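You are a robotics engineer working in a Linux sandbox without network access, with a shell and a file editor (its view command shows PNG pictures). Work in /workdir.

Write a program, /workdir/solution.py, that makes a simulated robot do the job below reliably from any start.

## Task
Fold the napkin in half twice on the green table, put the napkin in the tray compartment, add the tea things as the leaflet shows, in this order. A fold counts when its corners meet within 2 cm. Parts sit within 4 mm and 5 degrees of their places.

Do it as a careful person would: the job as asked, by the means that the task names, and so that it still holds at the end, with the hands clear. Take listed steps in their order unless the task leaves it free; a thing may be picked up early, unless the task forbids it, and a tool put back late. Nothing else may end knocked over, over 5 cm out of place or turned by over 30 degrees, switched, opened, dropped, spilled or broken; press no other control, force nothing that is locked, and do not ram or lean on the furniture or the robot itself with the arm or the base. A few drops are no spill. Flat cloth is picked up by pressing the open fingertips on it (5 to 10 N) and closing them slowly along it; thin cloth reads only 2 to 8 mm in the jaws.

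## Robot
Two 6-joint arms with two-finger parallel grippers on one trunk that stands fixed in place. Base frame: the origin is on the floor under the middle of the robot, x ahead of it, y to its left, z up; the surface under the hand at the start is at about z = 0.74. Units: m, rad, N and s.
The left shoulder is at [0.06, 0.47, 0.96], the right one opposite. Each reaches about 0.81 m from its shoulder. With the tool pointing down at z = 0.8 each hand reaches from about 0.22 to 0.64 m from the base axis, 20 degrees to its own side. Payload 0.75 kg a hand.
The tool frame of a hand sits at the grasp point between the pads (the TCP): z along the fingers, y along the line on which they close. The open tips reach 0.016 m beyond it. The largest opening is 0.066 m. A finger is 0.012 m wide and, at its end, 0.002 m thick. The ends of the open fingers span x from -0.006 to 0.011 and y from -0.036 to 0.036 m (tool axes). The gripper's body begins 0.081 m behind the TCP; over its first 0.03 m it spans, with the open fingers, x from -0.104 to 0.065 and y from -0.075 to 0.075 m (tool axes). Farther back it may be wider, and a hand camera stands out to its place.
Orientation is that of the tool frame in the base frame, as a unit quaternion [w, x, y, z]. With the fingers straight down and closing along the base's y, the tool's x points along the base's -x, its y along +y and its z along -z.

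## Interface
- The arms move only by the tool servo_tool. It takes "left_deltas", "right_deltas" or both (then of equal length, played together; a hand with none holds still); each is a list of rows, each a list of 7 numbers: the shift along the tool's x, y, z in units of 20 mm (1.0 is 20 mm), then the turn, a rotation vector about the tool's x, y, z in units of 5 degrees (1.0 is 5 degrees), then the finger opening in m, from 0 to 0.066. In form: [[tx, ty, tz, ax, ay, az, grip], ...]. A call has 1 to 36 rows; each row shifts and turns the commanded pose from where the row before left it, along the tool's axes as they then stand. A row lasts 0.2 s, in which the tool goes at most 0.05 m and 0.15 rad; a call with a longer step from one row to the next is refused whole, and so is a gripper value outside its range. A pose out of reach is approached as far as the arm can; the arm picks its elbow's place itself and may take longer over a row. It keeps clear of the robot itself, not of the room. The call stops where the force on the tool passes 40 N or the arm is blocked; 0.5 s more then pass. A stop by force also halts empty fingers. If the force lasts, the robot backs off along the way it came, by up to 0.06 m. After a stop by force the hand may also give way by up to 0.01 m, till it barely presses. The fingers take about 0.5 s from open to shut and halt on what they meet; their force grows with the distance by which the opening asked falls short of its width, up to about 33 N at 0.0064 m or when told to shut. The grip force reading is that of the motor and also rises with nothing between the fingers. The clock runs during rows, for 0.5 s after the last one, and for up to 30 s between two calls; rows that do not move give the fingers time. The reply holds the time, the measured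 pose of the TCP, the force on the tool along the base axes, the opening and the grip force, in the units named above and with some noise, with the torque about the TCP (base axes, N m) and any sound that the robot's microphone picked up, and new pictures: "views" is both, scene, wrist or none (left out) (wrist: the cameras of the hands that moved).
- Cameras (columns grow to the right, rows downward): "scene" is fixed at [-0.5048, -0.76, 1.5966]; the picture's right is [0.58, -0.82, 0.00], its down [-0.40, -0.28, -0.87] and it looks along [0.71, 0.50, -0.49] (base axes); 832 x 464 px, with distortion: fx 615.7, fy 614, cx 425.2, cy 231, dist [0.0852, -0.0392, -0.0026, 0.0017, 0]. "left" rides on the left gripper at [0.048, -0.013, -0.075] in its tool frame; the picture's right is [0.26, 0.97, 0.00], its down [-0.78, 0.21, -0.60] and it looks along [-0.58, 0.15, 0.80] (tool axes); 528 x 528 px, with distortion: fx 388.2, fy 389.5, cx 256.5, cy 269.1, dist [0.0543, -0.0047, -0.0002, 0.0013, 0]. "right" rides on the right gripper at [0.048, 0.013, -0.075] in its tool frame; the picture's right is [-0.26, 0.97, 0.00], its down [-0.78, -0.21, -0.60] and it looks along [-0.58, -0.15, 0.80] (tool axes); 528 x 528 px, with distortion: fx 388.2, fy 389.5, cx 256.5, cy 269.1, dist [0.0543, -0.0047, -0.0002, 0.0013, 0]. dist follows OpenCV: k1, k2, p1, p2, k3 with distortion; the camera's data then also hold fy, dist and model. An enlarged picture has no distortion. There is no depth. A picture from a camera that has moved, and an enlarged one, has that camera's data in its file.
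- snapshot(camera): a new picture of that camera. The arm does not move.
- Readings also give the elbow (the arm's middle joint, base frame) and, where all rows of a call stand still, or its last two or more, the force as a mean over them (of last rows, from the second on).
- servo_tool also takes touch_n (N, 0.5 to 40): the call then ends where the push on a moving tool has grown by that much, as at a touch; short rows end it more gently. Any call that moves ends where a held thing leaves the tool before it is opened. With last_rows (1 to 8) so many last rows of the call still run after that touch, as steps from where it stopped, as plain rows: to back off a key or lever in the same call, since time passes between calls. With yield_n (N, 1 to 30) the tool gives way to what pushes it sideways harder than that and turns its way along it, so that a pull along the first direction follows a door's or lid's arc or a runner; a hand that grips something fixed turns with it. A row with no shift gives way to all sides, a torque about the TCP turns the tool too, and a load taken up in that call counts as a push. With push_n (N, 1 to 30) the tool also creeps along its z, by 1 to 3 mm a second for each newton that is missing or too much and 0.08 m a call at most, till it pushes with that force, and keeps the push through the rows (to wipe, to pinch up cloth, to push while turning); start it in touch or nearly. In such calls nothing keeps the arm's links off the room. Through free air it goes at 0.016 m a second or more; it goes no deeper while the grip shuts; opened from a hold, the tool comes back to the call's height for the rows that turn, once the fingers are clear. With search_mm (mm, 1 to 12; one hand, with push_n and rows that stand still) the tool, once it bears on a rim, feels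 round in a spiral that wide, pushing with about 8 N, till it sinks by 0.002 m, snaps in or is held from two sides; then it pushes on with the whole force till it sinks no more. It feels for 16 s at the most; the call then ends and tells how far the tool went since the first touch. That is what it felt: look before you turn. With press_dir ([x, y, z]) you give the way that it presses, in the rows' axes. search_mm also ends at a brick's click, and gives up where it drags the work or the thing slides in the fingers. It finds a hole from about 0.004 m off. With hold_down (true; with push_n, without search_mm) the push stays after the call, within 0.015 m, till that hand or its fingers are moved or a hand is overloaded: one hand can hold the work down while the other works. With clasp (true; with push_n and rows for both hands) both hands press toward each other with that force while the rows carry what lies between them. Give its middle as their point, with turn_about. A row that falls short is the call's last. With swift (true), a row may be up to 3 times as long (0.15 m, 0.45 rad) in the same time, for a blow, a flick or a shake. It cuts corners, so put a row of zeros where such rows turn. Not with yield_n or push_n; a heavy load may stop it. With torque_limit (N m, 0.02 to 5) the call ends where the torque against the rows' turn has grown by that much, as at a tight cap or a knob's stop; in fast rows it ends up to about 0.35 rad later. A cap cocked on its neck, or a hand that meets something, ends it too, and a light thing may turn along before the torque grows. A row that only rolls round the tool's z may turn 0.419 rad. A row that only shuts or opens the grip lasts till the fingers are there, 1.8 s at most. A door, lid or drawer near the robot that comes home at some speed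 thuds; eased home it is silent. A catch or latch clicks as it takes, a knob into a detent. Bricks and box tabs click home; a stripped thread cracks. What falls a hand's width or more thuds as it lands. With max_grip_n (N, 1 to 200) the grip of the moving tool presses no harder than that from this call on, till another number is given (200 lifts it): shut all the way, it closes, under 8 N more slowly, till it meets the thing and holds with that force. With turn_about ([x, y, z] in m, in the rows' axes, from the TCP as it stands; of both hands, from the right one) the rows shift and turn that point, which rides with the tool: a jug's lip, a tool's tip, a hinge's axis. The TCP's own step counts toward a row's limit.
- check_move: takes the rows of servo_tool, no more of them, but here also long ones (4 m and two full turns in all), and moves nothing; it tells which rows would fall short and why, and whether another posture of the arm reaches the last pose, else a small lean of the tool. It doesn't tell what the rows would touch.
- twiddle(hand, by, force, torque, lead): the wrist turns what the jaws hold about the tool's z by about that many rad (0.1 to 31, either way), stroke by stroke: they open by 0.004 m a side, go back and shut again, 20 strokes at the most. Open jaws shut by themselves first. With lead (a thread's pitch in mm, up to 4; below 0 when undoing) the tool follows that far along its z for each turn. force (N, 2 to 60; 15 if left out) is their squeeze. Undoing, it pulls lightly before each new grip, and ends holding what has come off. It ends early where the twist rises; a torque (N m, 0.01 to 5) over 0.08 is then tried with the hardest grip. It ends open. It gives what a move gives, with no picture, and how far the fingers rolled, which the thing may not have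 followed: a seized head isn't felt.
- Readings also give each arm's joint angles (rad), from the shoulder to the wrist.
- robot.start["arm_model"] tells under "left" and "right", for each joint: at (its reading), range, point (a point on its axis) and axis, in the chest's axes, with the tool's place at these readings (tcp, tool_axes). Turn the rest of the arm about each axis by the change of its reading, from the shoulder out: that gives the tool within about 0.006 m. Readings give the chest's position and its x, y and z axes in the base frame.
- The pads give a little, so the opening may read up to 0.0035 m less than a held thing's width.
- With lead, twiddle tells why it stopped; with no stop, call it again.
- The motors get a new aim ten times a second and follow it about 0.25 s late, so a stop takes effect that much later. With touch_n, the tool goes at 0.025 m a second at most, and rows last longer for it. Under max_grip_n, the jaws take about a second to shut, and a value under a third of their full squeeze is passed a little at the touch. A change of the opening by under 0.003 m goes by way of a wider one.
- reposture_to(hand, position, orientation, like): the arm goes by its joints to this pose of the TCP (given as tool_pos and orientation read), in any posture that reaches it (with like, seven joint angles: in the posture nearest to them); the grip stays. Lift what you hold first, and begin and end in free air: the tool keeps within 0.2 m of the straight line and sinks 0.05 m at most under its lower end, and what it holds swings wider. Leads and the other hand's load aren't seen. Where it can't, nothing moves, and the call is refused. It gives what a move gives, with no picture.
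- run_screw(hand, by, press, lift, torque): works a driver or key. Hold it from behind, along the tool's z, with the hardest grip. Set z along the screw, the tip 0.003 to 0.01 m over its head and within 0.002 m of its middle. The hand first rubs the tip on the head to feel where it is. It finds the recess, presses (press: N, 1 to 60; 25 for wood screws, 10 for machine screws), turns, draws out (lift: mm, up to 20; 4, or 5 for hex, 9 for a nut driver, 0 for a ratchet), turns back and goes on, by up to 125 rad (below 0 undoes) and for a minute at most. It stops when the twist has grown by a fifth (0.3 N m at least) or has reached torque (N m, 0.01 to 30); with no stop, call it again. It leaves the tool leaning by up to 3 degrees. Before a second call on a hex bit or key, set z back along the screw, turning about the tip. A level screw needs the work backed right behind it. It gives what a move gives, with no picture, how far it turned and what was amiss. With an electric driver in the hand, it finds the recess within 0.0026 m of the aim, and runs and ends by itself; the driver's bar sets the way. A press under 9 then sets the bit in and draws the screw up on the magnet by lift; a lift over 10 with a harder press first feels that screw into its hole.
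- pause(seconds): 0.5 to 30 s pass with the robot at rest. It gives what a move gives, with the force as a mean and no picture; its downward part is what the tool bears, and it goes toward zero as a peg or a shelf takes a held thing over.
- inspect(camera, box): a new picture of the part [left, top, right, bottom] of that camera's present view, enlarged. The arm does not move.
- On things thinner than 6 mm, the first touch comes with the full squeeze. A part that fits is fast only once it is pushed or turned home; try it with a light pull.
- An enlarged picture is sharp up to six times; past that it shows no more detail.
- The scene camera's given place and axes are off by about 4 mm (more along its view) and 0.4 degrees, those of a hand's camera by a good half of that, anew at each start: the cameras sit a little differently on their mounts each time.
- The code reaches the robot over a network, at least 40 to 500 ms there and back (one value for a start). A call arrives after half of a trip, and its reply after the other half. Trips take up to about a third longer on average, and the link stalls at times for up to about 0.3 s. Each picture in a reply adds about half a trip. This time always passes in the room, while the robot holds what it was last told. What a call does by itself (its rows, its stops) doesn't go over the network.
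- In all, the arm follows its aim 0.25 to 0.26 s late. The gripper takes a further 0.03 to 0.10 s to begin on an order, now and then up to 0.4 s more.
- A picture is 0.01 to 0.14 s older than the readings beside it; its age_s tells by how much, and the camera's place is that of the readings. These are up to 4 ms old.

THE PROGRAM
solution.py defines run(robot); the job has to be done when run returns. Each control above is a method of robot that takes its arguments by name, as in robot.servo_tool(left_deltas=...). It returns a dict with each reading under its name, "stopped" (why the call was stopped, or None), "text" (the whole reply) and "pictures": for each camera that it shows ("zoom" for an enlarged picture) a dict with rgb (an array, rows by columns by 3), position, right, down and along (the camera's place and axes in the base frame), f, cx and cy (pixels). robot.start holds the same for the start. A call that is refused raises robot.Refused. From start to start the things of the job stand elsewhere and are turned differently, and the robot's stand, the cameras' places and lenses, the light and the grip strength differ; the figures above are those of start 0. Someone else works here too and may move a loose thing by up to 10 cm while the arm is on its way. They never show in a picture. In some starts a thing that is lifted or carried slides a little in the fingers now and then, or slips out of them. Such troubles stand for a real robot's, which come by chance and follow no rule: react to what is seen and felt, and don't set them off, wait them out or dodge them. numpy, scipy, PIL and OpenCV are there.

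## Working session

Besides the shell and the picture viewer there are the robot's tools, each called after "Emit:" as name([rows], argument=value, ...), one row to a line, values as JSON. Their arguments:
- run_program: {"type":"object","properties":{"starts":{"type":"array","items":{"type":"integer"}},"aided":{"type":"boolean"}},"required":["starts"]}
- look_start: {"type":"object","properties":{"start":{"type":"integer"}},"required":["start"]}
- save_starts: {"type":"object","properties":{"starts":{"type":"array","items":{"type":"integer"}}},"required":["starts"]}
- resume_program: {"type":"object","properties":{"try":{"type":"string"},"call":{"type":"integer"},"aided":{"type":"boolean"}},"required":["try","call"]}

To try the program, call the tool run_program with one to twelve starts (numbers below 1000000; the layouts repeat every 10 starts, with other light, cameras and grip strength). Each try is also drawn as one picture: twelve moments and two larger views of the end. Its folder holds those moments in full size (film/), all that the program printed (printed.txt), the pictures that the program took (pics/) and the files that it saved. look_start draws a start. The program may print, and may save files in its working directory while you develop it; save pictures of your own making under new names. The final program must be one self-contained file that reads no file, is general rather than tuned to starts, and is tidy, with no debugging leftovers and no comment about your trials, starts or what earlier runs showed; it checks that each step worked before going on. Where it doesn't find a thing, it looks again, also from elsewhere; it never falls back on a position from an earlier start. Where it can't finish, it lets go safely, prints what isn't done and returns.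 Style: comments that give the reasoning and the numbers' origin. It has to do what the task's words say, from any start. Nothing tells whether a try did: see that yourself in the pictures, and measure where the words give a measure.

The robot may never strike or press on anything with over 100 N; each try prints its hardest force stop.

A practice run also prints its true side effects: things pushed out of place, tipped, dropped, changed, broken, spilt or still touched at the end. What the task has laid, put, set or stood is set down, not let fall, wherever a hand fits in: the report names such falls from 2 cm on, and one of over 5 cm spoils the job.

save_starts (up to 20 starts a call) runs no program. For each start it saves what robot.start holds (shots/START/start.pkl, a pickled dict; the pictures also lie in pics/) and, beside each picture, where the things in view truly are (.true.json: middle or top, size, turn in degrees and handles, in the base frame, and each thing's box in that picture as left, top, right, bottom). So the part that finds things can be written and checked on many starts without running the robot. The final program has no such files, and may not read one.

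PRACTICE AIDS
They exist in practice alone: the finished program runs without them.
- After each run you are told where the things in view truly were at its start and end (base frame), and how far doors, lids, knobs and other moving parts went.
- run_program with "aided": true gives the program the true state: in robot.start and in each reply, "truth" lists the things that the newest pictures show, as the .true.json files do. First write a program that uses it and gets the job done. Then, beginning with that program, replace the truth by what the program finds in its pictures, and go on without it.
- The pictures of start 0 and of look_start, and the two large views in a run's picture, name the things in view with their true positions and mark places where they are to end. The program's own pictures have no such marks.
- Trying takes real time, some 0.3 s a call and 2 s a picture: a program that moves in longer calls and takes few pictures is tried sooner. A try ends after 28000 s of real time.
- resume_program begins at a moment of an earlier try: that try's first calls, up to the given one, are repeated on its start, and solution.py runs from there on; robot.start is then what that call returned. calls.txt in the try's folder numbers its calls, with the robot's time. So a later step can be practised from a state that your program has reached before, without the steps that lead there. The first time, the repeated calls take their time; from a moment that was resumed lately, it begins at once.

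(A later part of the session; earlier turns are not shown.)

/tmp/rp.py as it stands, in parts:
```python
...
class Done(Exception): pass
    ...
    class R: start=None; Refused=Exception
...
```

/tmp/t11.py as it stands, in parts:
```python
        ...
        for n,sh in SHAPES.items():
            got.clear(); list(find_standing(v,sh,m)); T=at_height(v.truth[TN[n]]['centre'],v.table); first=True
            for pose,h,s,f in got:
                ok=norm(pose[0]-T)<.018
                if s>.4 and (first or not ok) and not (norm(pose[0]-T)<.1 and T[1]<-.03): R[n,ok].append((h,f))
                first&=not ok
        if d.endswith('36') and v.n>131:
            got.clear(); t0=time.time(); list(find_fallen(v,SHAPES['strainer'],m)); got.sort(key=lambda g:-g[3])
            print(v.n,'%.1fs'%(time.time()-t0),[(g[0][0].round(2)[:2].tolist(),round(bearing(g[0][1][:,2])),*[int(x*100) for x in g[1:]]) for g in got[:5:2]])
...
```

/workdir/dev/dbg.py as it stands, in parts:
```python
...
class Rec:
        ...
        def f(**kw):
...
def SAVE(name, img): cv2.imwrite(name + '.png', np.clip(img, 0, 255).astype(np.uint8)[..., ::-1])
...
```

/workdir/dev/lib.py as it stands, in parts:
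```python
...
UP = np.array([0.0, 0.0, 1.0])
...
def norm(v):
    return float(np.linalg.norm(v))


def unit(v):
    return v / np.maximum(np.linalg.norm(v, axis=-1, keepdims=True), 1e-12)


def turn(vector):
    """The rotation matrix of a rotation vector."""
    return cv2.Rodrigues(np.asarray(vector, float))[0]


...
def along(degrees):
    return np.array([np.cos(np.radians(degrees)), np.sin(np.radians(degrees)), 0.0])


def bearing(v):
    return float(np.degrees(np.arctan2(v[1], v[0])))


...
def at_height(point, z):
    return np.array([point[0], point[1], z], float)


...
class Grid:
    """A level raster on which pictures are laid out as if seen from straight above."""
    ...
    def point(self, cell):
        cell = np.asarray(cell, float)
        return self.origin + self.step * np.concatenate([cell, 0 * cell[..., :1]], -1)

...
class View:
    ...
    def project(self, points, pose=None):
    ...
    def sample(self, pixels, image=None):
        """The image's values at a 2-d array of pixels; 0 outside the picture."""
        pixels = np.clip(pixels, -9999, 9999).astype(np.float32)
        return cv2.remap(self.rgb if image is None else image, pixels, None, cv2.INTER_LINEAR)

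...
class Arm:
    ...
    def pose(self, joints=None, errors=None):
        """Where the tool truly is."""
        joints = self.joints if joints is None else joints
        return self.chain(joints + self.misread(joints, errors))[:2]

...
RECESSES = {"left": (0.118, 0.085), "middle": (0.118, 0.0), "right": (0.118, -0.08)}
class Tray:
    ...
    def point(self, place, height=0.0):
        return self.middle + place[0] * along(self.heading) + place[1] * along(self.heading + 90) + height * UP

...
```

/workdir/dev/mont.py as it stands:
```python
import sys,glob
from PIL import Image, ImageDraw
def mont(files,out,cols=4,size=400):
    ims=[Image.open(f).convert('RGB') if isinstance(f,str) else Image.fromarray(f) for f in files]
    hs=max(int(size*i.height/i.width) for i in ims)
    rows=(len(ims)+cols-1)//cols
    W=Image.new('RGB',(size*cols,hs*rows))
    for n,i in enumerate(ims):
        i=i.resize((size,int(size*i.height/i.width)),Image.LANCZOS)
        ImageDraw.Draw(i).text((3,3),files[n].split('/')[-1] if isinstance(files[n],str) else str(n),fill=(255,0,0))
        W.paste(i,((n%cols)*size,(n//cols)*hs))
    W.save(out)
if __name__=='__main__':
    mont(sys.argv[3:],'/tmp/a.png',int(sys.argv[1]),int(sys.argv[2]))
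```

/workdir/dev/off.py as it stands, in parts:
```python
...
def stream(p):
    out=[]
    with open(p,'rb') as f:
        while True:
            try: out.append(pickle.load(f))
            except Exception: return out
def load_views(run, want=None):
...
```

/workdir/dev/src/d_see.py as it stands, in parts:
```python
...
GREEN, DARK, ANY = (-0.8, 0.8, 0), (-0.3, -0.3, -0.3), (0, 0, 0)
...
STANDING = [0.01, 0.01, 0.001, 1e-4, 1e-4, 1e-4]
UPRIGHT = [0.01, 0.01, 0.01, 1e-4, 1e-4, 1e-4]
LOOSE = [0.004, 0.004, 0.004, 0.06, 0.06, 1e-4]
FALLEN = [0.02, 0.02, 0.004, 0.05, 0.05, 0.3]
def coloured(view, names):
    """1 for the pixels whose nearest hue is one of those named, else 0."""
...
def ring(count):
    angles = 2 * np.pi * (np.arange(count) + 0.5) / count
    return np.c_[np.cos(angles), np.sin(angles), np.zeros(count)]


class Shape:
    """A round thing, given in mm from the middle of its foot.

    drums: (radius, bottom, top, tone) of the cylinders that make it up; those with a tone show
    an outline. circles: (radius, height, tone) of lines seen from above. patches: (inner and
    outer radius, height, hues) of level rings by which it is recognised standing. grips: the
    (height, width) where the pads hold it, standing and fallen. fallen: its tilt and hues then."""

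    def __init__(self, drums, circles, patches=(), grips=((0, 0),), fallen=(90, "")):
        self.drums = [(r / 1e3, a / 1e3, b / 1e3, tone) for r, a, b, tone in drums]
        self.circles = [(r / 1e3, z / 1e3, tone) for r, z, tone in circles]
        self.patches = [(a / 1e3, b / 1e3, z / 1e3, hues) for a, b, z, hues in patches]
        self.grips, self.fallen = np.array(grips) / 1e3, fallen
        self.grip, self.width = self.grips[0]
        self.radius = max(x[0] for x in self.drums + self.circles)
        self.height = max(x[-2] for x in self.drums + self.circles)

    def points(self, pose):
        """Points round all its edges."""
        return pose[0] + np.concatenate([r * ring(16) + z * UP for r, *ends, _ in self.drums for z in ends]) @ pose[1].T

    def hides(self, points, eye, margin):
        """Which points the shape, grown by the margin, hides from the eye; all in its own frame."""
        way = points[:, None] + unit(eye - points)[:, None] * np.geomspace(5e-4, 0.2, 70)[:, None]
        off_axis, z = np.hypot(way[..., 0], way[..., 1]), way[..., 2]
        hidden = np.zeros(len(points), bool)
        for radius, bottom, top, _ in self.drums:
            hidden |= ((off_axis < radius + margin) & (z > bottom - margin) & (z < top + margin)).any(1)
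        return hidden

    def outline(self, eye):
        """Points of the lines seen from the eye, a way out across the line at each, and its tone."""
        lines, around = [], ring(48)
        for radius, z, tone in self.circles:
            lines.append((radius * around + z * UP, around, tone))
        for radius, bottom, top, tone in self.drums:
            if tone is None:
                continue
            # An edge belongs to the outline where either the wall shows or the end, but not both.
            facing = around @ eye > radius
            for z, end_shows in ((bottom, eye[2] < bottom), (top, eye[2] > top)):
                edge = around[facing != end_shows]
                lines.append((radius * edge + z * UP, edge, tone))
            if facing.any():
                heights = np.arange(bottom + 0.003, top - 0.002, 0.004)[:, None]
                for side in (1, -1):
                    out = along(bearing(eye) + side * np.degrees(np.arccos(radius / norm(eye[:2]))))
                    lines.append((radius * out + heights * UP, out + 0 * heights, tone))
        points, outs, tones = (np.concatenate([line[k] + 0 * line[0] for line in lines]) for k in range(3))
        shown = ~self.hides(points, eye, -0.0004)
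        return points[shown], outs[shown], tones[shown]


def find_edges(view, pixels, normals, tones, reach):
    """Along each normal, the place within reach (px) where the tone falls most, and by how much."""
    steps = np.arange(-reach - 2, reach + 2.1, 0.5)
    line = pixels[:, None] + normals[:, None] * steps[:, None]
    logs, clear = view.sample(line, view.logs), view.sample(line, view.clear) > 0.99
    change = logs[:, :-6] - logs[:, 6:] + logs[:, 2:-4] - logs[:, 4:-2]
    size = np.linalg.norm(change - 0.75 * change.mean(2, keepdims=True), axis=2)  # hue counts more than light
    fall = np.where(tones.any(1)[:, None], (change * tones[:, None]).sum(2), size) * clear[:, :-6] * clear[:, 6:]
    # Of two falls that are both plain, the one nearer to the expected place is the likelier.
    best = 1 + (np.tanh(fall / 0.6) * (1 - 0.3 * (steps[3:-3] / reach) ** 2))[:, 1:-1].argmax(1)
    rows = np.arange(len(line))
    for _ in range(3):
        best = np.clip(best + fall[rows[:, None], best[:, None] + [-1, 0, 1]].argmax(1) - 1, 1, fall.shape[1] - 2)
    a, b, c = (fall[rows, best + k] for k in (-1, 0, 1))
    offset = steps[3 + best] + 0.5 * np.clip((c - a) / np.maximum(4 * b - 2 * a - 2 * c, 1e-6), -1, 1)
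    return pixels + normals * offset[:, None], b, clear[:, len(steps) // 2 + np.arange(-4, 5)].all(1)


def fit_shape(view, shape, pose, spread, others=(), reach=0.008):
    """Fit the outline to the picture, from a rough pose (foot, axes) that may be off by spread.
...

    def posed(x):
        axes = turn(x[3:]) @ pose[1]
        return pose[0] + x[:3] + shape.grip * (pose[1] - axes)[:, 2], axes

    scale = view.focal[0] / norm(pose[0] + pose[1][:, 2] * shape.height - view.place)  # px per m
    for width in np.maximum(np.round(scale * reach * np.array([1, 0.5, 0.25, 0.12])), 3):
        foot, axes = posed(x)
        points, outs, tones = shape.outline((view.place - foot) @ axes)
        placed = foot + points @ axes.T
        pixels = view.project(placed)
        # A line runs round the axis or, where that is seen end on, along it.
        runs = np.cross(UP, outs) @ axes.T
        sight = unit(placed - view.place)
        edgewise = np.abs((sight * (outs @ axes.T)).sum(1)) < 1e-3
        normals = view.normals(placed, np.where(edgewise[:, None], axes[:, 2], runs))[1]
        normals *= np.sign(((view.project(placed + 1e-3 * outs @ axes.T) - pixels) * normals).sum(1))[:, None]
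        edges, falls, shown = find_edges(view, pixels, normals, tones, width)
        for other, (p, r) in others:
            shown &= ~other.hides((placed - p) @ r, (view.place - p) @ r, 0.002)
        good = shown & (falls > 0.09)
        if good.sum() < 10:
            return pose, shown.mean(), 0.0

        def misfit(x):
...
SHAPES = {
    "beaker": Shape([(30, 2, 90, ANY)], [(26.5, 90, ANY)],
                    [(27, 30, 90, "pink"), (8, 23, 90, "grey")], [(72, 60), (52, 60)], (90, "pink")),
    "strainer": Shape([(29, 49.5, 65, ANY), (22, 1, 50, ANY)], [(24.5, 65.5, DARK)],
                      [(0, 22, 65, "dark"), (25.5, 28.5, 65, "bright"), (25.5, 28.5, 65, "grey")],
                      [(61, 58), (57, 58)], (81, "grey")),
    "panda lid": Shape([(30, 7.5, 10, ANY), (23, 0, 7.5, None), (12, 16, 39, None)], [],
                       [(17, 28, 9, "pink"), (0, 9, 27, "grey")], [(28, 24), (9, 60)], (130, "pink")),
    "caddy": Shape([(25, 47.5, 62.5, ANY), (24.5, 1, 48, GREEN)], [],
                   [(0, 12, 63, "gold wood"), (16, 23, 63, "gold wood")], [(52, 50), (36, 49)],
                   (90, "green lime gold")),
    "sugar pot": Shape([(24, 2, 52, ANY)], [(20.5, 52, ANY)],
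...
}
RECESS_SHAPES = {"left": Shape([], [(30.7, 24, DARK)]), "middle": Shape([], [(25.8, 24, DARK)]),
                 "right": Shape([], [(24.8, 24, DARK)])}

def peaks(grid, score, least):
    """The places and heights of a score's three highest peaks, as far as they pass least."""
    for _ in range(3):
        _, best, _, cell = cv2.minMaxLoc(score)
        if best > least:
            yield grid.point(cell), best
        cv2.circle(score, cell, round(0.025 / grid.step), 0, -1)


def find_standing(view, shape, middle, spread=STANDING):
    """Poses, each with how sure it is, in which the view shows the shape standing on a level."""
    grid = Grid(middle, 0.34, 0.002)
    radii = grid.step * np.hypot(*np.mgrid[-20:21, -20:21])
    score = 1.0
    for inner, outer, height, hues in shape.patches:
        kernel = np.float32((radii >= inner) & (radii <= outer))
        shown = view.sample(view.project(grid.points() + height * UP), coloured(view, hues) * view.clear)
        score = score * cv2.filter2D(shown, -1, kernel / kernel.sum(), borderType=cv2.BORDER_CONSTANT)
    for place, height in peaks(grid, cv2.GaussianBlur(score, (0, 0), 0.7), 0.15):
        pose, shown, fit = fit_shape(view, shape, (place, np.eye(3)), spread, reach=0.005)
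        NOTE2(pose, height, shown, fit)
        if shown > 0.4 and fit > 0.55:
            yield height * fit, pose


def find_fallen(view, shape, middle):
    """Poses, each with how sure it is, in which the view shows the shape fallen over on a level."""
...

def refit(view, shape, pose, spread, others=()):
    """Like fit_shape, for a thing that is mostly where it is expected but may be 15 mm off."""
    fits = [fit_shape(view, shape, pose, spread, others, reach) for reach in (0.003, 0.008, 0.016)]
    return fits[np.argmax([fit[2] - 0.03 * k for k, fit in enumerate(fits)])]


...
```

```bash
cd /workdir/dev; cat > /tmp/t12.py <<'E'
exec(open('/workdir/dev/off.py').read())
TN=dict(zip(SHAPES,['pink tea beaker','steel tea strainer','panda lid','green tea caddy','yellow sugar pot','yellow sugar lid']))
got=[]
def NOTE2(*a): got.append(a)
def crop(v,sh,pose,k=4,half=55):
    fit_shape(v,sh,pose,[1e-5]*6,(),.002); c=v.project(pose[0]+pose[1][:,2]*sh.height/2).astype(int)
    im=cv2.warpAffine(v.rgb,np.float32([[k,0,k*(half-c[0])],[0,k,k*(half-c[1])]]),(2*half*k,2*half*k),flags=cv2.INTER_CUBIC)
    for e,g in zip(*v.dbg[:2]): cv2.circle(im,tuple(int(x) for x in ((e-c+half)*k).round()),2,(0,0,255) if g else (255,0,0),-1)
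    return im
ims=[]; sh=SHAPES['strainer']
for d in sorted(glob.glob('/workdir/runs/050*'))[:3]:
    for v in load_views(d,lambda x:x['caller'][-1]=='survey')[:2]:
        T=at_height(v.truth[TN['strainer']]['centre'],v.table)
        for s,p in list(find_standing(v,sh,T))[:1]: ims.append(crop(v,sh,p))
ims=ims[:3]
for v in load_views('/workdir/runs/050_start36',lambda x:x['n'] in (134,140,145)):
    got.clear(); list(find_fallen(v,sh,np.array([.42,-.05,v.table]))); got.sort(key=lambda g:-g[3]); ims.append(crop(v,sh,got[0][0])); print(got[0])
print(v.truth[TN['strainer']])
SAVE('/tmp/a',np.vstack([np.hstack(ims[:3]),np.hstack(ims[3:])]))
E
python3 /tmp/t12.py
```

```text
((array([ 0.392 , -0.031 ,  0.7637]), array([[ 0.1236,  0.5228,  0.8435],
       [-0.0748,  0.8525, -0.5174],
       [-0.9895,  0.0008,  0.1445]])), 0.546212911605835, np.float64(0.918918918918919), np.float64(0.5))
((array([ 0.392 , -0.0333,  0.7609]), array([[ 0.145 ,  0.5065,  0.85  ],
       [-0.0861,  0.8623, -0.4991],
       [-0.9857, -0.0008,  0.1687]])), 0.562667965888977, np.float64(1.0), np.float64(0.504950495049505))
((array([ 0.3926, -0.0333,  0.761 ]), array([[ 0.1325,  0.4969,  0.8576],
       [-0.0742,  0.8678, -0.4913],
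       [-0.9884,  0.0015,  0.1519]])), 0.5687274932861328, np.float64(1.0), np.float64(0.6486486486486487))
{'name': 'steel tea strainer', 'centre': [0.42, -0.049, 0.766], 'size': [0.058, 0.058, 0.066], 'yaw': -116.0, 'tilt': 81, 'foot_top_z': [0.723, 0.81]}
```

View /tmp/a.png

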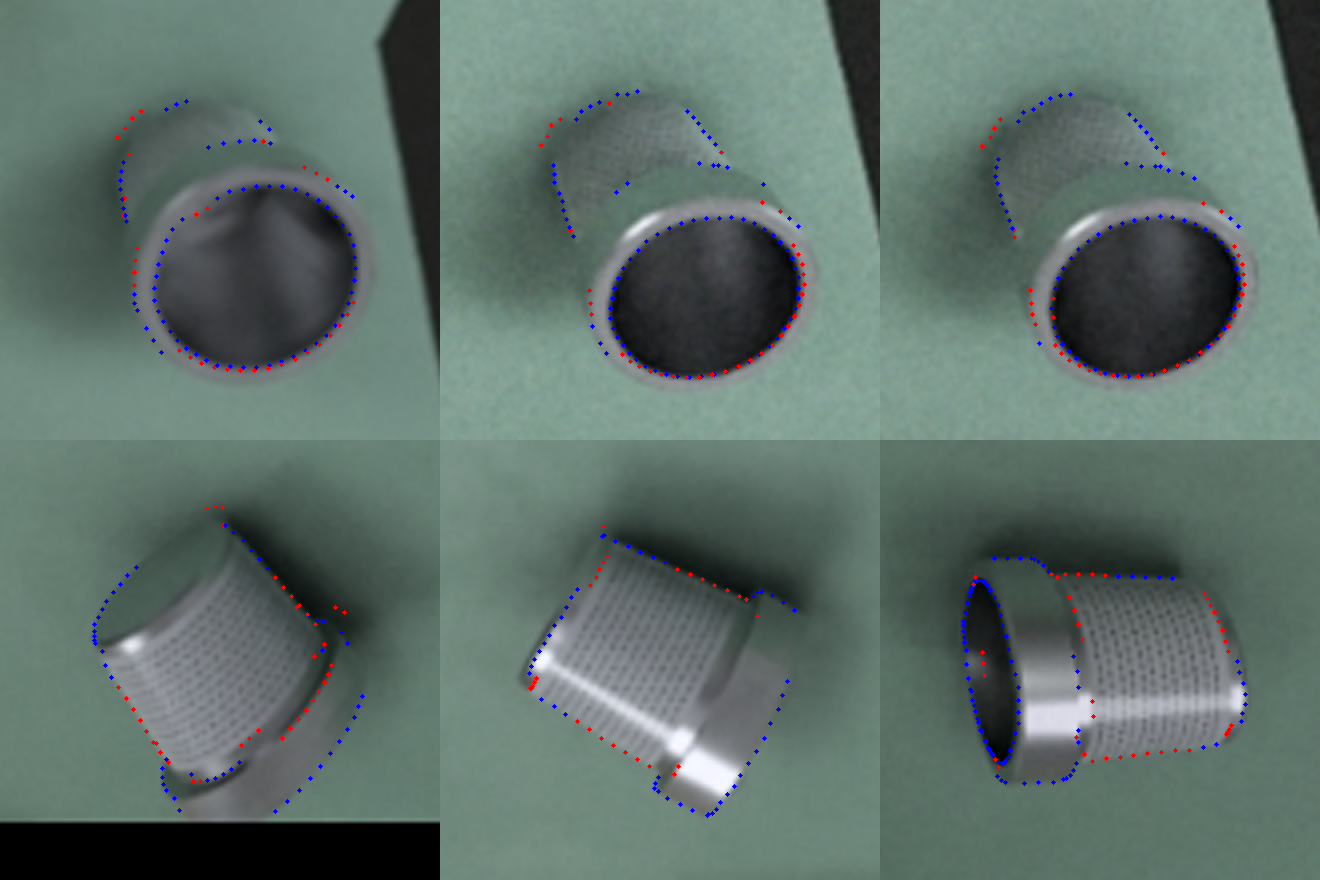

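```bash
cd /workdir/dev; python3 - <<'E'
p='src/d_see.py'; s=open(p).read()
a=s.index('class Shape:'); b=s.index('def find_edges')
s=s[:a]+'''class Shape:
    """A round thing, given in mm from the middle of its foot.

    drums: (radius or both radii, bottom, top, tone) of its parts; those with a tone show an
    outline. circles: (radius, height, tone) of lines seen from above. patches: (inner and outer
    radius, height, hues) of level rings by which it is recognised standing. grips: the (height,
    width) where the pads hold it, standing and fallen. fallen: its tilt and hues then.
    sure: a share of fitting outline midway between its own and that of things that look alike."""

    def __init__(self, drums, circles, patches=(), grips=((0, 0),), fallen=None, sure=0.55):
        self.drums = [(np.ones(2) * r / 1e3, np.array([a, b]) / 1e3, tone) for r, a, b, tone in drums]
        self.circles = [(r / 1e3, z / 1e3, tone) for r, z, tone in circles]
        self.patches = [(a / 1e3, b / 1e3, z / 1e3, hues) for a, b, z, hues in patches]
        self.grips, self.fallen, self.sure = np.array(grips) / 1e3, fallen, sure
        self.radius, self.height = (max(np.max(part[k]) for part in self.drums + self.circles) for k in (0, 1))

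    def points(self, pose):
        """For each drum, points round both its edges."""
        edges = [np.concatenate([r * ring(16) + z * UP for r, z in zip(*drum[:2])]) for drum in self.drums]
        return pose[0] + np.array(edges) @ pose[1].T

    def hides(self, points, eye, margin):
        """Which points the shape, grown by the margin, hides from the eye; all in its own frame."""
        way = points[:, None] + unit(eye - points)[:, None] * np.geomspace(5e-4, 0.2, 70)[:, None]
        off_axis, z = np.hypot(way[..., 0], way[..., 1]), way[..., 2]
        hidden = np.zeros(len(points), bool)
        for radii, ends, _ in self.drums:
            inside = (off_axis < np.interp(z, ends, radii) + margin) & (z > ends[0] - margin) & (z < ends[1] + margin)
            hidden |= inside.any(1)
        return hidden

    def outline(self, eye):
        """Points of the lines seen from the eye, a way out across the line at each, and its tone."""
        lines, around = [], ring(48)
        for radius, z, tone in self.circles:
            lines.append((radius * around + z * UP, around, tone))
        for radii, ends, tone in self.drums:
            if tone is None:
                continue
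            # An edge belongs to the outline where either the wall shows or the end, but not both.
            reach = np.polyval(np.polyfit(ends, radii, 1), eye[2])  # the wall's radius, were it at eye level
            facing = around @ eye > reach
            for radius, z, end_shows in zip(radii, ends, (eye[2] < ends[0], eye[2] > ends[1])):
                edge = around[facing != end_shows]
                lines.append((radius * edge + z * UP, edge, tone))
            if abs(reach) < norm(eye[:2]):
                heights = np.arange(ends[0] + 0.003, ends[1] - 0.002, 0.004)[:, None]
                for side in (1, -1):
                    out = along(bearing(eye) + side * np.degrees(np.arccos(reach / norm(eye[:2]))))
                    lines.append((np.interp(heights, ends, radii) * out + heights * UP, 2 * out, tone))
        points, outs, tones = (np.concatenate([line[k] + 0 * line[0] for line in lines]) for k in range(3))
        shown = ~self.hides(points, eye, -0.0004)
        return points[shown], outs[shown], tones[shown]


'''+s[b:]
# make the run direction explicit instead of inferring it
s=s.replace('''        """Points of the lines seen from the eye, a way out across the line at each, and its tone."""
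        lines, around = [], ring(48)
        for radius, z, tone in self.circles:
            lines.append((radius * around + z * UP, around, tone))''','''        """Points of the lines seen from the eye; for each the way along, a way out and the tone."""
        lines, around = [], ring(48)
        for radius, z, tone in self.circles:
            lines.append((radius * around + z * UP, np.cross(UP, around), around, tone))''')
s=s.replace("lines.append((radius * edge + z * UP, edge, tone))","lines.append((radius * edge + z * UP, np.cross(UP, edge), edge, tone))")
s=s.replace("heights * UP, 2 * out, tone))","heights * UP, UP, out, tone))")
s=s.replace('''        points, outs, tones = (np.concatenate([line[k] + 0 * line[0] for line in lines]) for k in range(3))
        shown = ~self.hides(points, eye, -0.0004)
        return points[shown], outs[shown], tones[shown]
''','''        columns = np.array([np.concatenate([line[k] + 0 * line[0] for line in lines]) for k in range(4)])
        return columns[:, ~self.hides(columns[0], eye, -0.0004)]
''')
s=s.replace('''        points, outs, tones = shape.outline((view.place - foot) @ axes)
        placed = foot + points @ axes.T
        pixels = view.project(placed)
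        # A line runs round the axis or, where that is seen end on, along it.
        runs = np.cross(UP, outs) @ axes.T
        sight = unit(placed - view.place)
        edgewise = np.abs((sight * (outs @ axes.T)).sum(1)) < 1e-3
        normals = view.normals(placed, np.where(edgewise[:, None], axes[:, 2], runs))[1]
''','''        points, runs, outs, tones = shape.outline((view.place - foot) @ axes)
        placed = foot + points @ axes.T
        pixels, normals = view.normals(placed, runs @ axes.T)
''')
s=s.replace("shape.grip * (pose[1] - axes)","shape.grips[0, 0] * (pose[1] - axes)")
s=s.replace("(22, 1, 50, ANY)","((21, 23.5), 1, 50, ANY)")
s=s.replace('(81, "grey")),','(81, "grey"), 0.45),').replace('(130, "pink")),','(130, "pink"), 0.75),')
s=s.replace('(90, "green lime gold")),','(90, "green lime gold"), 0.45),')
a=s.index('def find_standing'); b=s.index('def refit')
s=s[:a]+'''def guess_standing(view, shape, middle):
    """Rough poses in which the shape may stand on the level of this point, going by its colours."""
    grid = Grid(middle, 0.34, 0.002)
    radii = grid.step * np.hypot(*np.mgrid[-20:21, -20:21])
    score = 1.0
    for inner, outer, height, hues in shape.patches:
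        kernel = np.float32((radii >= inner) & (radii <= outer))
        shown = view.sample(view.project(grid.points() + height * UP), coloured(view, hues) * view.clear)
        score = score * cv2.filter2D(shown, -1, kernel / kernel.sum(), borderType=cv2.BORDER_CONSTANT)
    return [(place, np.eye(3)) for place in peaks(grid, cv2.GaussianBlur(score, (0, 0), 0.7), 0.15)]


def guess_fallen(view, shape, middle):
    """The same for lying on its side, turned any way, or upside down."""
    tilt, hues = shape.fallen
    grid = Grid(middle + 0.025 * UP, 0.34, 0.002)  # every thing lies about 5 cm high and wide
    shown = view.sample(view.project(grid.points()), coloured(view, hues) * view.clear)
    for place in peaks(grid, cv2.GaussianBlur(shown, (0, 0), 8) - cv2.GaussianBlur(shown, (0, 0), 20), 0.3):
        for heading, angle in [(heading, tilt) for heading in range(0, 360, 20)] + [(0, 179)]:
            axes = turn(UP * np.radians(heading)) @ turn([0, np.radians(angle), 0])
            points = np.concatenate(shape.points((0, axes)))
            yield at_height(place - (points.min(0) + points.max(0)) / 2, middle[2] - points[:, 2].min()), axes


def find_shape(shape, sights, guess=guess_standing):
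    """The pose that fits best in any of the sights (view, a point on the level searched), or None."""
    best, most = None, shape.sure
    spread, reach = (STANDING, 0.005) if guess is guess_standing else (FALLEN, 0.012)
    for view, middle in sights:
        for rough in guess(view, shape, middle):
            pose, shown, fit = fit_shape(view, shape, rough, spread, reach=reach)
            NOTE2(pose, view.n, shown, fit)
            if fit * min(1, shown / 0.6) > most:  # a small part of an outline fits too much
                best, most = pose, fit * min(1, shown / 0.6)
    return best


'''+s[b:]
s=s.replace('''    """The places and heights of a score's three highest peaks, as far as they pass least."""''','''    """The places of a score's three highest peaks, as far as they pass least."""''').replace("yield grid.point(cell), best","yield grid.point(cell)")
open(p,'w').write(s.lstrip('\n').join(['\n\n','']))

p='/tmp/t11.py'; s=open(p).read()
s=s.replace("list(find_standing(v,sh,m))","find_shape(sh,[(v,m)])").replace("list(find_fallen(v,SHAPES['strainer'],m))","find_shape(SHAPES['strainer'],[(v,m)],guess_fallen)").replace("R[n,ok].append((h,f))","R[n,ok].append((s,f*min(1,s/.6)))").replace("g[1:]","g[2:]").replace("s>.4 and","(s>.5 or not ok) and")
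open(p,'w').write(s)
E
time python3 /tmp/t11.py
```

```text
132 0.7s [([0.26, 0.46], 179, 43, 57), ([0.53, 0.3], 11, 100, 40), ([0.53, 0.3], 3, 100, 38)]
134 1.3s [([0.39, -0.03], -31, 91, 55), ([0.39, -0.03], -37, 90, 42), ([0.43, -0.03], -113, 88, 38)]
136 1.1s [([0.57, 0.29], -1, 100, 50), ([0.53, 0.32], -32, 100, 39), ([0.53, 0.32], -42, 100, 33)]
138 1.0s [([0.8, -0.05], -109, 68, 51), ([0.77, -0.17], 18, 39, 41), ([0.77, -0.18], 39, 40, 36)]
140 0.8s [([0.39, -0.03], -31, 100, 53), ([0.39, -0.04], -25, 100, 39), ([0.39, -0.05], -17, 100, 35)]
143 0.7s [([0.7, -0.33], -97, 100, 28), ([0.66, -0.34], -45, 100, 22), ([0.65, -0.38], 8, 100, 20)]
145 1.2s [([0.39, -0.03], -31, 100, 70), ([0.39, -0.03], -31, 100, 66), ([0.64, -0.17], -79, 40, 43)]
147 0.7s [([0.46, -0.66], -1, 37, 41), ([0.69, -0.37], 78, 100, 30), ([0.7, -0.39], 95, 100, 27)]
149 1.5s [([0.39, -0.03], -30, 81, 52), ([0.4, -0.07], 67, 57, 42), ([0.62, -0.29], 51, 81, 37)]
151 1.3s [([0.39, -0.03], -30, 100, 61), ([0.58, -0.24], 53, 88, 36), ([0.39, -0.03], -44, 100, 30)]
('beaker', False) 37 100/24 100/25 100/26 100/26 100/29 100/31 100/35 med [100.  21.]
('beaker', True) 13 100/71 100/73 100/80 100/80 100/81 100/81 100/81 100/81 100/81 med [100.  81.]
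('caddy', False) 126 75/18 100/19 100/19 100/19 100/19 100/19 100/19 med [100.  11.]
('caddy', True) 39 100/73 100/74 100/75 100/75 100/75 100/76 100/76 100/76 100/76 med [100.  78.]
('panda lid', False) 78 100/45 100/46 100/47 100/47 100/47 100/51 70/58 med [100.  21.]
('panda lid', True) 36 100/97 100/97 100/97 100/100 100/100 100/100 100/100 100/100 100/100 med [100. 100.]
('strainer', False) 85 83/16 91/17 82/21 100/21 97/27 100/30 100/38 med [99.  5.]
('strainer', True) 21 85/49 100/52 95/57 100/57 78/58 100/60 85/62 100/62 100/63 med [100.  63.]
('sugar lid', False) 16 100/28 100/29 100/29 100/31 100/32 100/32 77/33 med [100.  28.]
('sugar lid', True) 73 57/86 100/87 66/89 100/90 100/90 100/92 100/92 100/92 100/93 med [100.  98.]
('sugar pot', False) 49 100/25 100/25 100/30 100/30 100/30 92/31 100/40 med [100.  21.]
('sugar pot', True) 59 53/73 100/79 100/82 100/82 100/83 100/83 100/83 100/83 70/83 med [100.  88.]
real	1m0.417s
user	1m0.208s
sys	0m1.096s
```

```bash
cd /workdir/dev; python3 - <<'E'
p='src/d_see.py'; s=open(p).read()
a=s.index('def find_shape'); b=s.index('def refit')
s=s[:a]+'''def find_shape(shape, sights, guess=guess_standing):
    """The pose that the sights (view, a point on the level searched) bear out best, or None."""
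    spread, reach = (STANDING, 0.005) if guess is guess_standing else (FALLEN, 0.012)
    found = []
    for view, middle in sights:
        for rough in guess(view, shape, middle):
            pose, shown, fit = fit_shape(view, shape, rough, spread, reach=reach)
            NOTE2(pose, view.n, shown, fit)
            found.append((fit * min(1, shown / 0.6), pose))  # a small part of an outline fits too easily
    found = [(fit, pose) for fit, pose in found if fit > shape.sure]
    support = [fit + sum(f for f, other in found if norm(other[0] - pose[0]) < 0.012) for fit, pose in found]
    return found[np.argmax(support)][1] if found else None


'''+s[b:]
open(p,'w').write(s)
E
cat > /tmp/t13.py <<'E'
exec(open('/workdir/dev/off.py').read())
import collections
ALL={**SHAPES,**RECESS_SHAPES}; R=collections.defaultdict(list); ims={}
only=sys.argv[2:] 
for d in sorted(glob.glob('/workdir/runs/%s*'%sys.argv[1])):
    F=[f for f in stream(d+'/fits.pkl') if not only or f[2] in only]; ns={f[0] for f in F}; V={v.n:v for v in load_views(d,lambda x:x['n'] in ns)}
    for n,caller,name,pose,spread,others,old in F:
        if old[2]<.45: continue
        kind=caller if caller!='measure' else 'sits' if pose[0][1]<-.15 else 'take'
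        sp=LOOSE if kind=='check_hold' or kind=='sits' and 'lid' in name else UPRIGHT if kind=='sits' else STANDING
        if sp is not LOOSE: pose=(pose[0],np.eye(3))
        v=V[n]; r=refit(v,ALL[name],pose,sp,[(ALL[o],p) for o,p in others])
        R[name,kind].append(np.r_[r[1]*100,r[2]*100,old[2]*100,(r[0][0]-old[0][0])*1e3,np.degrees(norm(r[0][1][:,2]-pose[1][:,2]))])
        fit_shape(v,ALL[name],r[0],[1e-5]*6,[(ALL[o],p) for o,p in others],.002); im=v.rgb.copy()
        for e,g in zip(*v.dbg[:2]): cv2.circle(im,tuple(int(x) for x in e.round()),2,(0,0,255) if g else (255,0,0),-1)
        if r[2]<ims.get((name,kind),(9,))[0]: ims[name,kind]=(r[2],im)
for k,x in sorted(R.items()):
    x=np.array(x); print(k,len(x),'shown %d fit min %d med %d (old %d %d)'%(x[:,0].min(),x[:,1].min(),np.median(x[:,1]),x[:,2].min(),np.median(x[:,2])),'d',np.abs(x[:,3:6]).max(0).round(1),'tilt',x[:,6].max().round(1))
if only: SAVE('/tmp/a',cv2.resize(np.hstack([i[1] for i in ims.values()]),None,fx=.75,fy=.75,interpolation=cv2.INTER_AREA))
E
python3 /tmp/t13.py 050; python3 /tmp/t13.py 050 strainer >/dev/null
```

```text
('beaker', 'check_hold') 16 shown 63 fit min 67 med 96 (old 76 92) d [0.4 0.2 2.8] tilt 1.5
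('beaker', 'find_seat') 7 shown 48 fit min 94 med 97 (old 76 82) d [0.2 0.2 0.2] tilt 0.0
('beaker', 'sits') 8 shown 78 fit min 95 med 98 (old 75 81) d [3.4 1.9 0.8] tilt 0.0
('beaker', 'take') 17 shown 81 fit min 97 med 99 (old 79 89) d [0.2 0.2 0.2] tilt 0.0
('caddy', 'check_hold') 17 shown 58 fit min 67 med 77 (old 52 78) d [0.9 0.9 1. ] tilt 5.9
('caddy', 'sits') 12 shown 100 fit min 28 med 55 (old 46 48) d [2.6 5.1 5.4] tilt 0.0
('caddy', 'take') 12 shown 70 fit min 66 med 74 (old 63 71) d [0.1 0.1 0.5] tilt 0.0
('left', 'find_seat') 8 shown 39 fit min 87 med 100 (old 87 100) d [0. 0. 0.] tilt 0.0
('middle', 'find_seat') 11 shown 70 fit min 89 med 97 (old 89 97) d [0. 0. 0.] tilt 0.0
('panda lid', 'check_hold') 13 shown 62 fit min 96 med 100 (old 100 100) d [0.1 0.3 0.9] tilt 0.8
('panda lid', 'sits') 6 shown 68 fit min 95 med 97 (old 93 98) d [0.2 0.1 0.4] tilt 1.1
('panda lid', 'take') 13 shown 81 fit min 100 med 100 (old 93 100) d [0.3 0.2 0.1] tilt 0.0
('strainer', 'check_hold') 15 shown 80 fit min 73 med 78 (old 68 78) d [2.  1.6 0.7] tilt 1.3
('strainer', 'find_seat') 6 shown 28 fit min 84 med 95 (old 79 86) d [0.3 0.6 0.2] tilt 0.0
('strainer', 'sits') 7 shown 65 fit min 86 med 92 (old 64 71) d [1.1 0.4 0.8] tilt 0.0
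('strainer', 'take') 16 shown 92 fit min 72 med 78 (old 72 78) d [0.5 0.3 0.6] tilt 0.0
```

View /tmp/a.png

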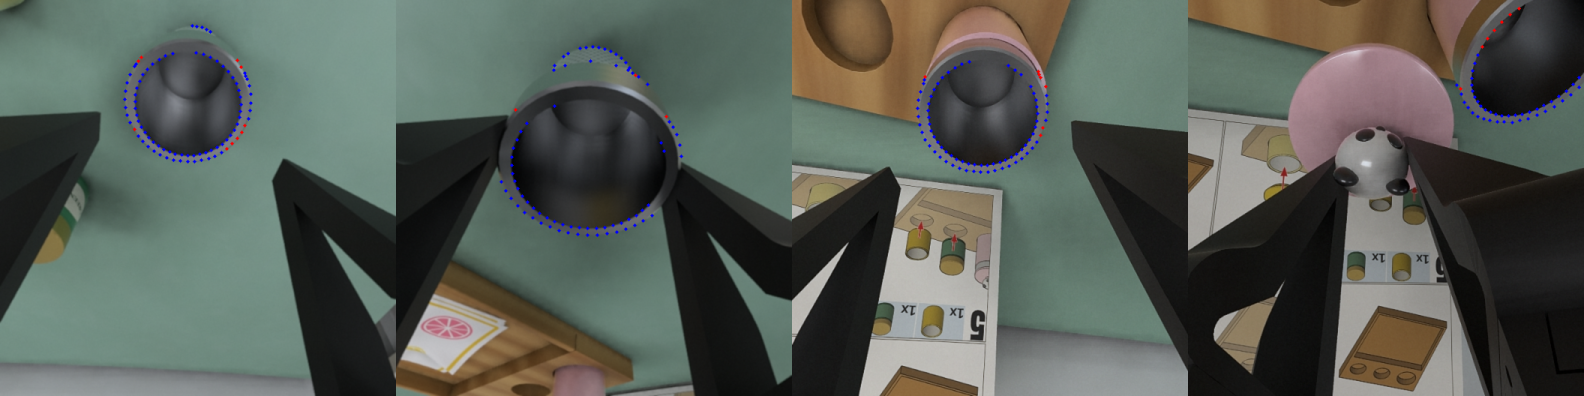

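```bash
cd /workdir/dev; python3 /tmp/t13.py 050 caddy >/dev/null
```

```text
(no output)
```

View /tmp/a.png

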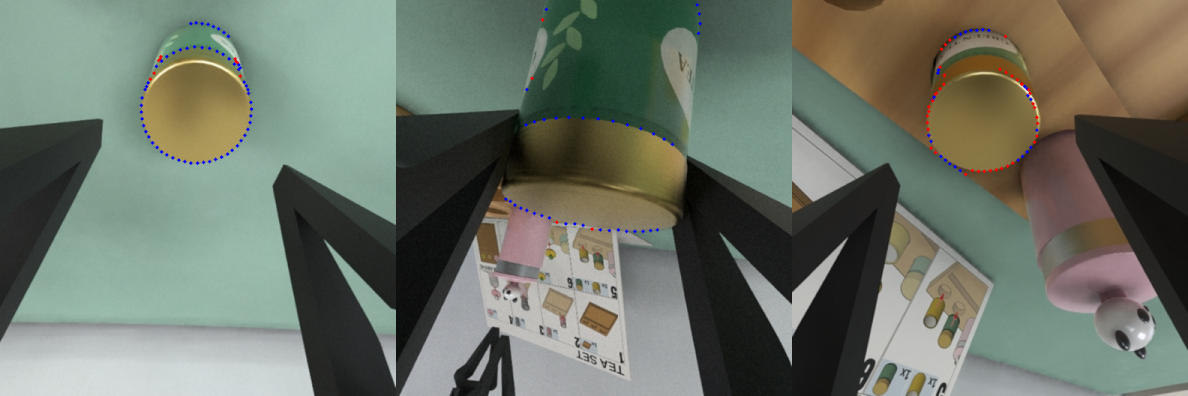

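```bash
cd /workdir/dev; python3 - <<'E'
p='src/d_see.py'; s=open(p).read()
s=s.replace('''RECESS_SHAPES = {"left": Shape([], [(30.7, 24, DARK)]), "middle": Shape([], [(25.8, 24, DARK)]),
                 "right": Shape([], [(24.8, 24, DARK)])}''','''RECESS_SHAPES = {name: Shape([(radius, 0, 24, None)], [(radius, 24, DARK)])
                 for name, radius in (("left", 30.7), ("middle", 25.8), ("right", 24.8))}''')
open(p,'w').write(s)
p='/tmp/t13.py'; s=open(p).read()
s=s.replace("        v=V[n];","        if kind=='sits' and name in('beaker','caddy') and not any(o in RECESSES for o,_ in others): others=others+[({'beaker':'left','caddy':'middle'}[name],(at_height(pose[0],V[n].table),np.eye(3)))]\n        v=V[n];")
s=s.replace("(r[0][0]-old[0][0])*1e3","(r[0][0]-(pose[0] if kind=='sits' else old[0][0]))*1e3")
open(p,'w').write(s)
E
python3 /tmp/t13.py 050 caddy beaker strainer; ls /workdir/runs/050_start36; grep -h "left the tool" -B6 /workdir/runs/050*/log.txt | cut -c1-150
```

```text
('beaker', 'check_hold') 16 shown 63 fit min 67 med 96 (old 76 92) d [0.4 0.2 2.8] tilt 1.5
('beaker', 'find_seat') 7 shown 48 fit min 94 med 97 (old 76 82) d [0.2 0.2 0.2] tilt 0.0
('beaker', 'sits') 8 shown 78 fit min 96 med 99 (old 75 81) d [1.2 0.8 0.6] tilt 0.0
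('beaker', 'take') 17 shown 81 fit min 97 med 99 (old 79 89) d [0.2 0.2 0.2] tilt 0.0
('caddy', 'check_hold') 17 shown 58 fit min 67 med 77 (old 52 78) d [0.9 0.9 1. ] tilt 5.9
('caddy', 'sits') 12 shown 66 fit min 21 med 64 (old 46 48) d [3.  4.7 6.5] tilt 0.0
('caddy', 'take') 12 shown 70 fit min 66 med 74 (old 63 71) d [0.1 0.1 0.5] tilt 0.0
('strainer', 'check_hold') 15 shown 80 fit min 73 med 78 (old 68 78) d [2.  1.6 0.7] tilt 1.3
('strainer', 'find_seat') 6 shown 28 fit min 84 med 95 (old 79 86) d [0.3 0.6 0.2] tilt 0.0
('strainer', 'sits') 7 shown 65 fit min 86 med 92 (old 64 71) d [2.1 1.7 2.8] tilt 0.0
('strainer', 'take') 16 shown 92 fit min 72 med 78 (old 72 78) d [0.5 0.3 0.6] tilt 0.0
calls.pkl
calls.txt
ckpt_n111.txt
ckpt_n25.txt
ckpt_n43.txt
ckpt_n66.txt
ckpt_n69.txt
ckpt_n83.txt
f087.jpg
f093.jpg
f100.jpg
f105.jpg
f111.jpg
f114.jpg
f119.jpg
f126.jpg
film
film.png
fits.pkl
log.txt
pics
printed.txt
s043_cloth.png
s066_cloth.png
s069_tray.png
s083_tray.png
settle.pkl
solution.py
views.pkl
[86 175s] stowed [-0.0063 -0.003   0.    ] 8.7462 0.1523 0.1623 0.8754 2
[88 177s] survey []
[88 177s] plan right beaker inf None
[88 177s] plan left beaker 1.2865 [(-7, 5), (-52, 5)]
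[90 181s] measure beaker [-0.0013  0.0001  0.0003] [-0. -0.] 1.0 0.913
[94 188s] gripped 0.0594 27.4 [-0.0006 -0.     -0.0012]
[95 191s] STOPPED stopped in row 11 (left hand): the held thing left the tool; the commanded pose is now the measured one
--
[117 236s] gripped 0.0567 32.7 [ 0.0001  0.0009 -0.0007]
[119 240s] hold strainer [-0.0022  0.0002  0.0008] [ 0.1 -1.7 -0. ] 0.8902 0.7534
[121 244s] set [-0.001   0.0013 -0.0014]
[123 248s] plan right strainer 9.8734 [(59, 5), (29, 5)]
[126 254s] measure strainer [-0.0007 -0.0017  0.0003] [-0. -0.] 1.0 0.7381
[129 260s] gripped 0.0567 32.8 [ 0.0009 -0.0007 -0.0006]
[130 263s] STOPPED stopped in row 12 (right hand): the held thing left the tool; the commanded pose is now the measured one
```

```bash
cd /workdir/dev; cat > /tmp/t14.py <<'E'
exec(open('/workdir/dev/off.py').read())
ALL={**SHAPES,**RECESS_SHAPES}; D=[]
for d in sorted(glob.glob('/workdir/runs/050*')):
    F=[f for f in stream(d+'/fits.pkl') if f[2]=='caddy' and f[1]=='measure' and f[3][0][1]<-.15]; ns={f[0] for f in F}; V={v.n:v for v in load_views(d,lambda x:x['n'] in ns)}
    D+=[(V[f[0]],f) for f in F[:3]]
def crop(v,sh,pose,oth,k=1.5,half=120):
    fit_shape(v,sh,pose,[1e-5]*6,oth,.002); c=v.project(pose[0]+pose[1][:,2]*sh.height*.8).astype(int)
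    im=cv2.warpAffine(v.rgb,np.float32([[k,0,k*(half-c[0])],[0,k,k*(half-c[1])]]),(int(2*half*k),)*2,flags=cv2.INTER_CUBIC)
    for e,g in zip(*v.dbg[:2]): cv2.circle(im,tuple(int(x) for x in ((e-c+half)*k).round()),2,(0,0,255) if g else (255,0,0),-1)
    return im
ims=[]
for v,(n,caller,name,pose,spread,others,old) in D:
    oth=[(ALL[o],p) for o,p in others]+[(ALL['middle'],(at_height(pose[0],v.table),np.eye(3)))]; sh=SHAPES['caddy']
    r=refit(v,sh,(pose[0],np.eye(3)),UPRIGHT,oth); r2=refit(v,sh,(pose[0],np.eye(3)),[.002]*3+[1e-4]*3,oth)
    print(n,(1e3*(r[0][0]-pose[0])).round(1),round(r[2],2),(1e3*(r2[0][0]-pose[0])).round(1),round(r2[2],2),round((pose[0][2]-v.table)*1e3,1)); ims.append((r[2],crop(v,sh,(pose[0],np.eye(3)),oth)))
ims=[i for _,i in sorted(ims,key=lambda x:x[0])]
SAVE('/tmp/a',np.hstack(ims[:4]))
E
python3 /tmp/t14.py
```

```text
201 [-0. -0.  1.] 0.76 [0.  0.  0.9] 0.74 5.8
202 [-1.1 -3.8 -0.8] 0.58 [-1.1 -3.7 -0.9] 0.59 7.5
204 [-0.9 -4.7 -1.3] 0.6 [-0.8 -4.6 -1.4] 0.58 8.0
205 [-0.2 -0.4  1.5] 0.74 [-0.1 -0.3  1.3] 0.77 4.0
206 [-1.4 -3.8  0.5] 0.65 [-1.2 -3.7  0.2] 0.67 5.0
208 [ 1.9  1.9 -6.5] 0.34 [ 1.6  0.7 -4.4] 0.29 4.0
203 [-0.1  0.2  1.2] 0.67 [0.  0.2 1. ] 0.67 5.6
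204 [-0.1  0.   1.2] 0.7 [-0.   0.1  0.9] 0.71 5.6
221 [ 0.1 -0.2  0.7] 0.79 [ 0.1 -0.1  0.6] 0.79 5.0
222 [ 0.1 -0.2  0.8] 0.76 [ 0.1 -0.2  0.7] 0.77 5.0
199 [-0.  -0.7  1.1] 0.74 [ 0.1 -0.5  0.9] 0.76 4.5
200 [ 0.  -0.5  0.9] 0.74 [ 0.1 -0.4  0.7] 0.76 4.5
211 [-0.1 -0.4  0.9] 0.77 [-0.  -0.3  0.7] 0.77 3.9
212 [-0.1 -0.3  0.9] 0.78 [-0.  -0.3  0.7] 0.77 3.9
```

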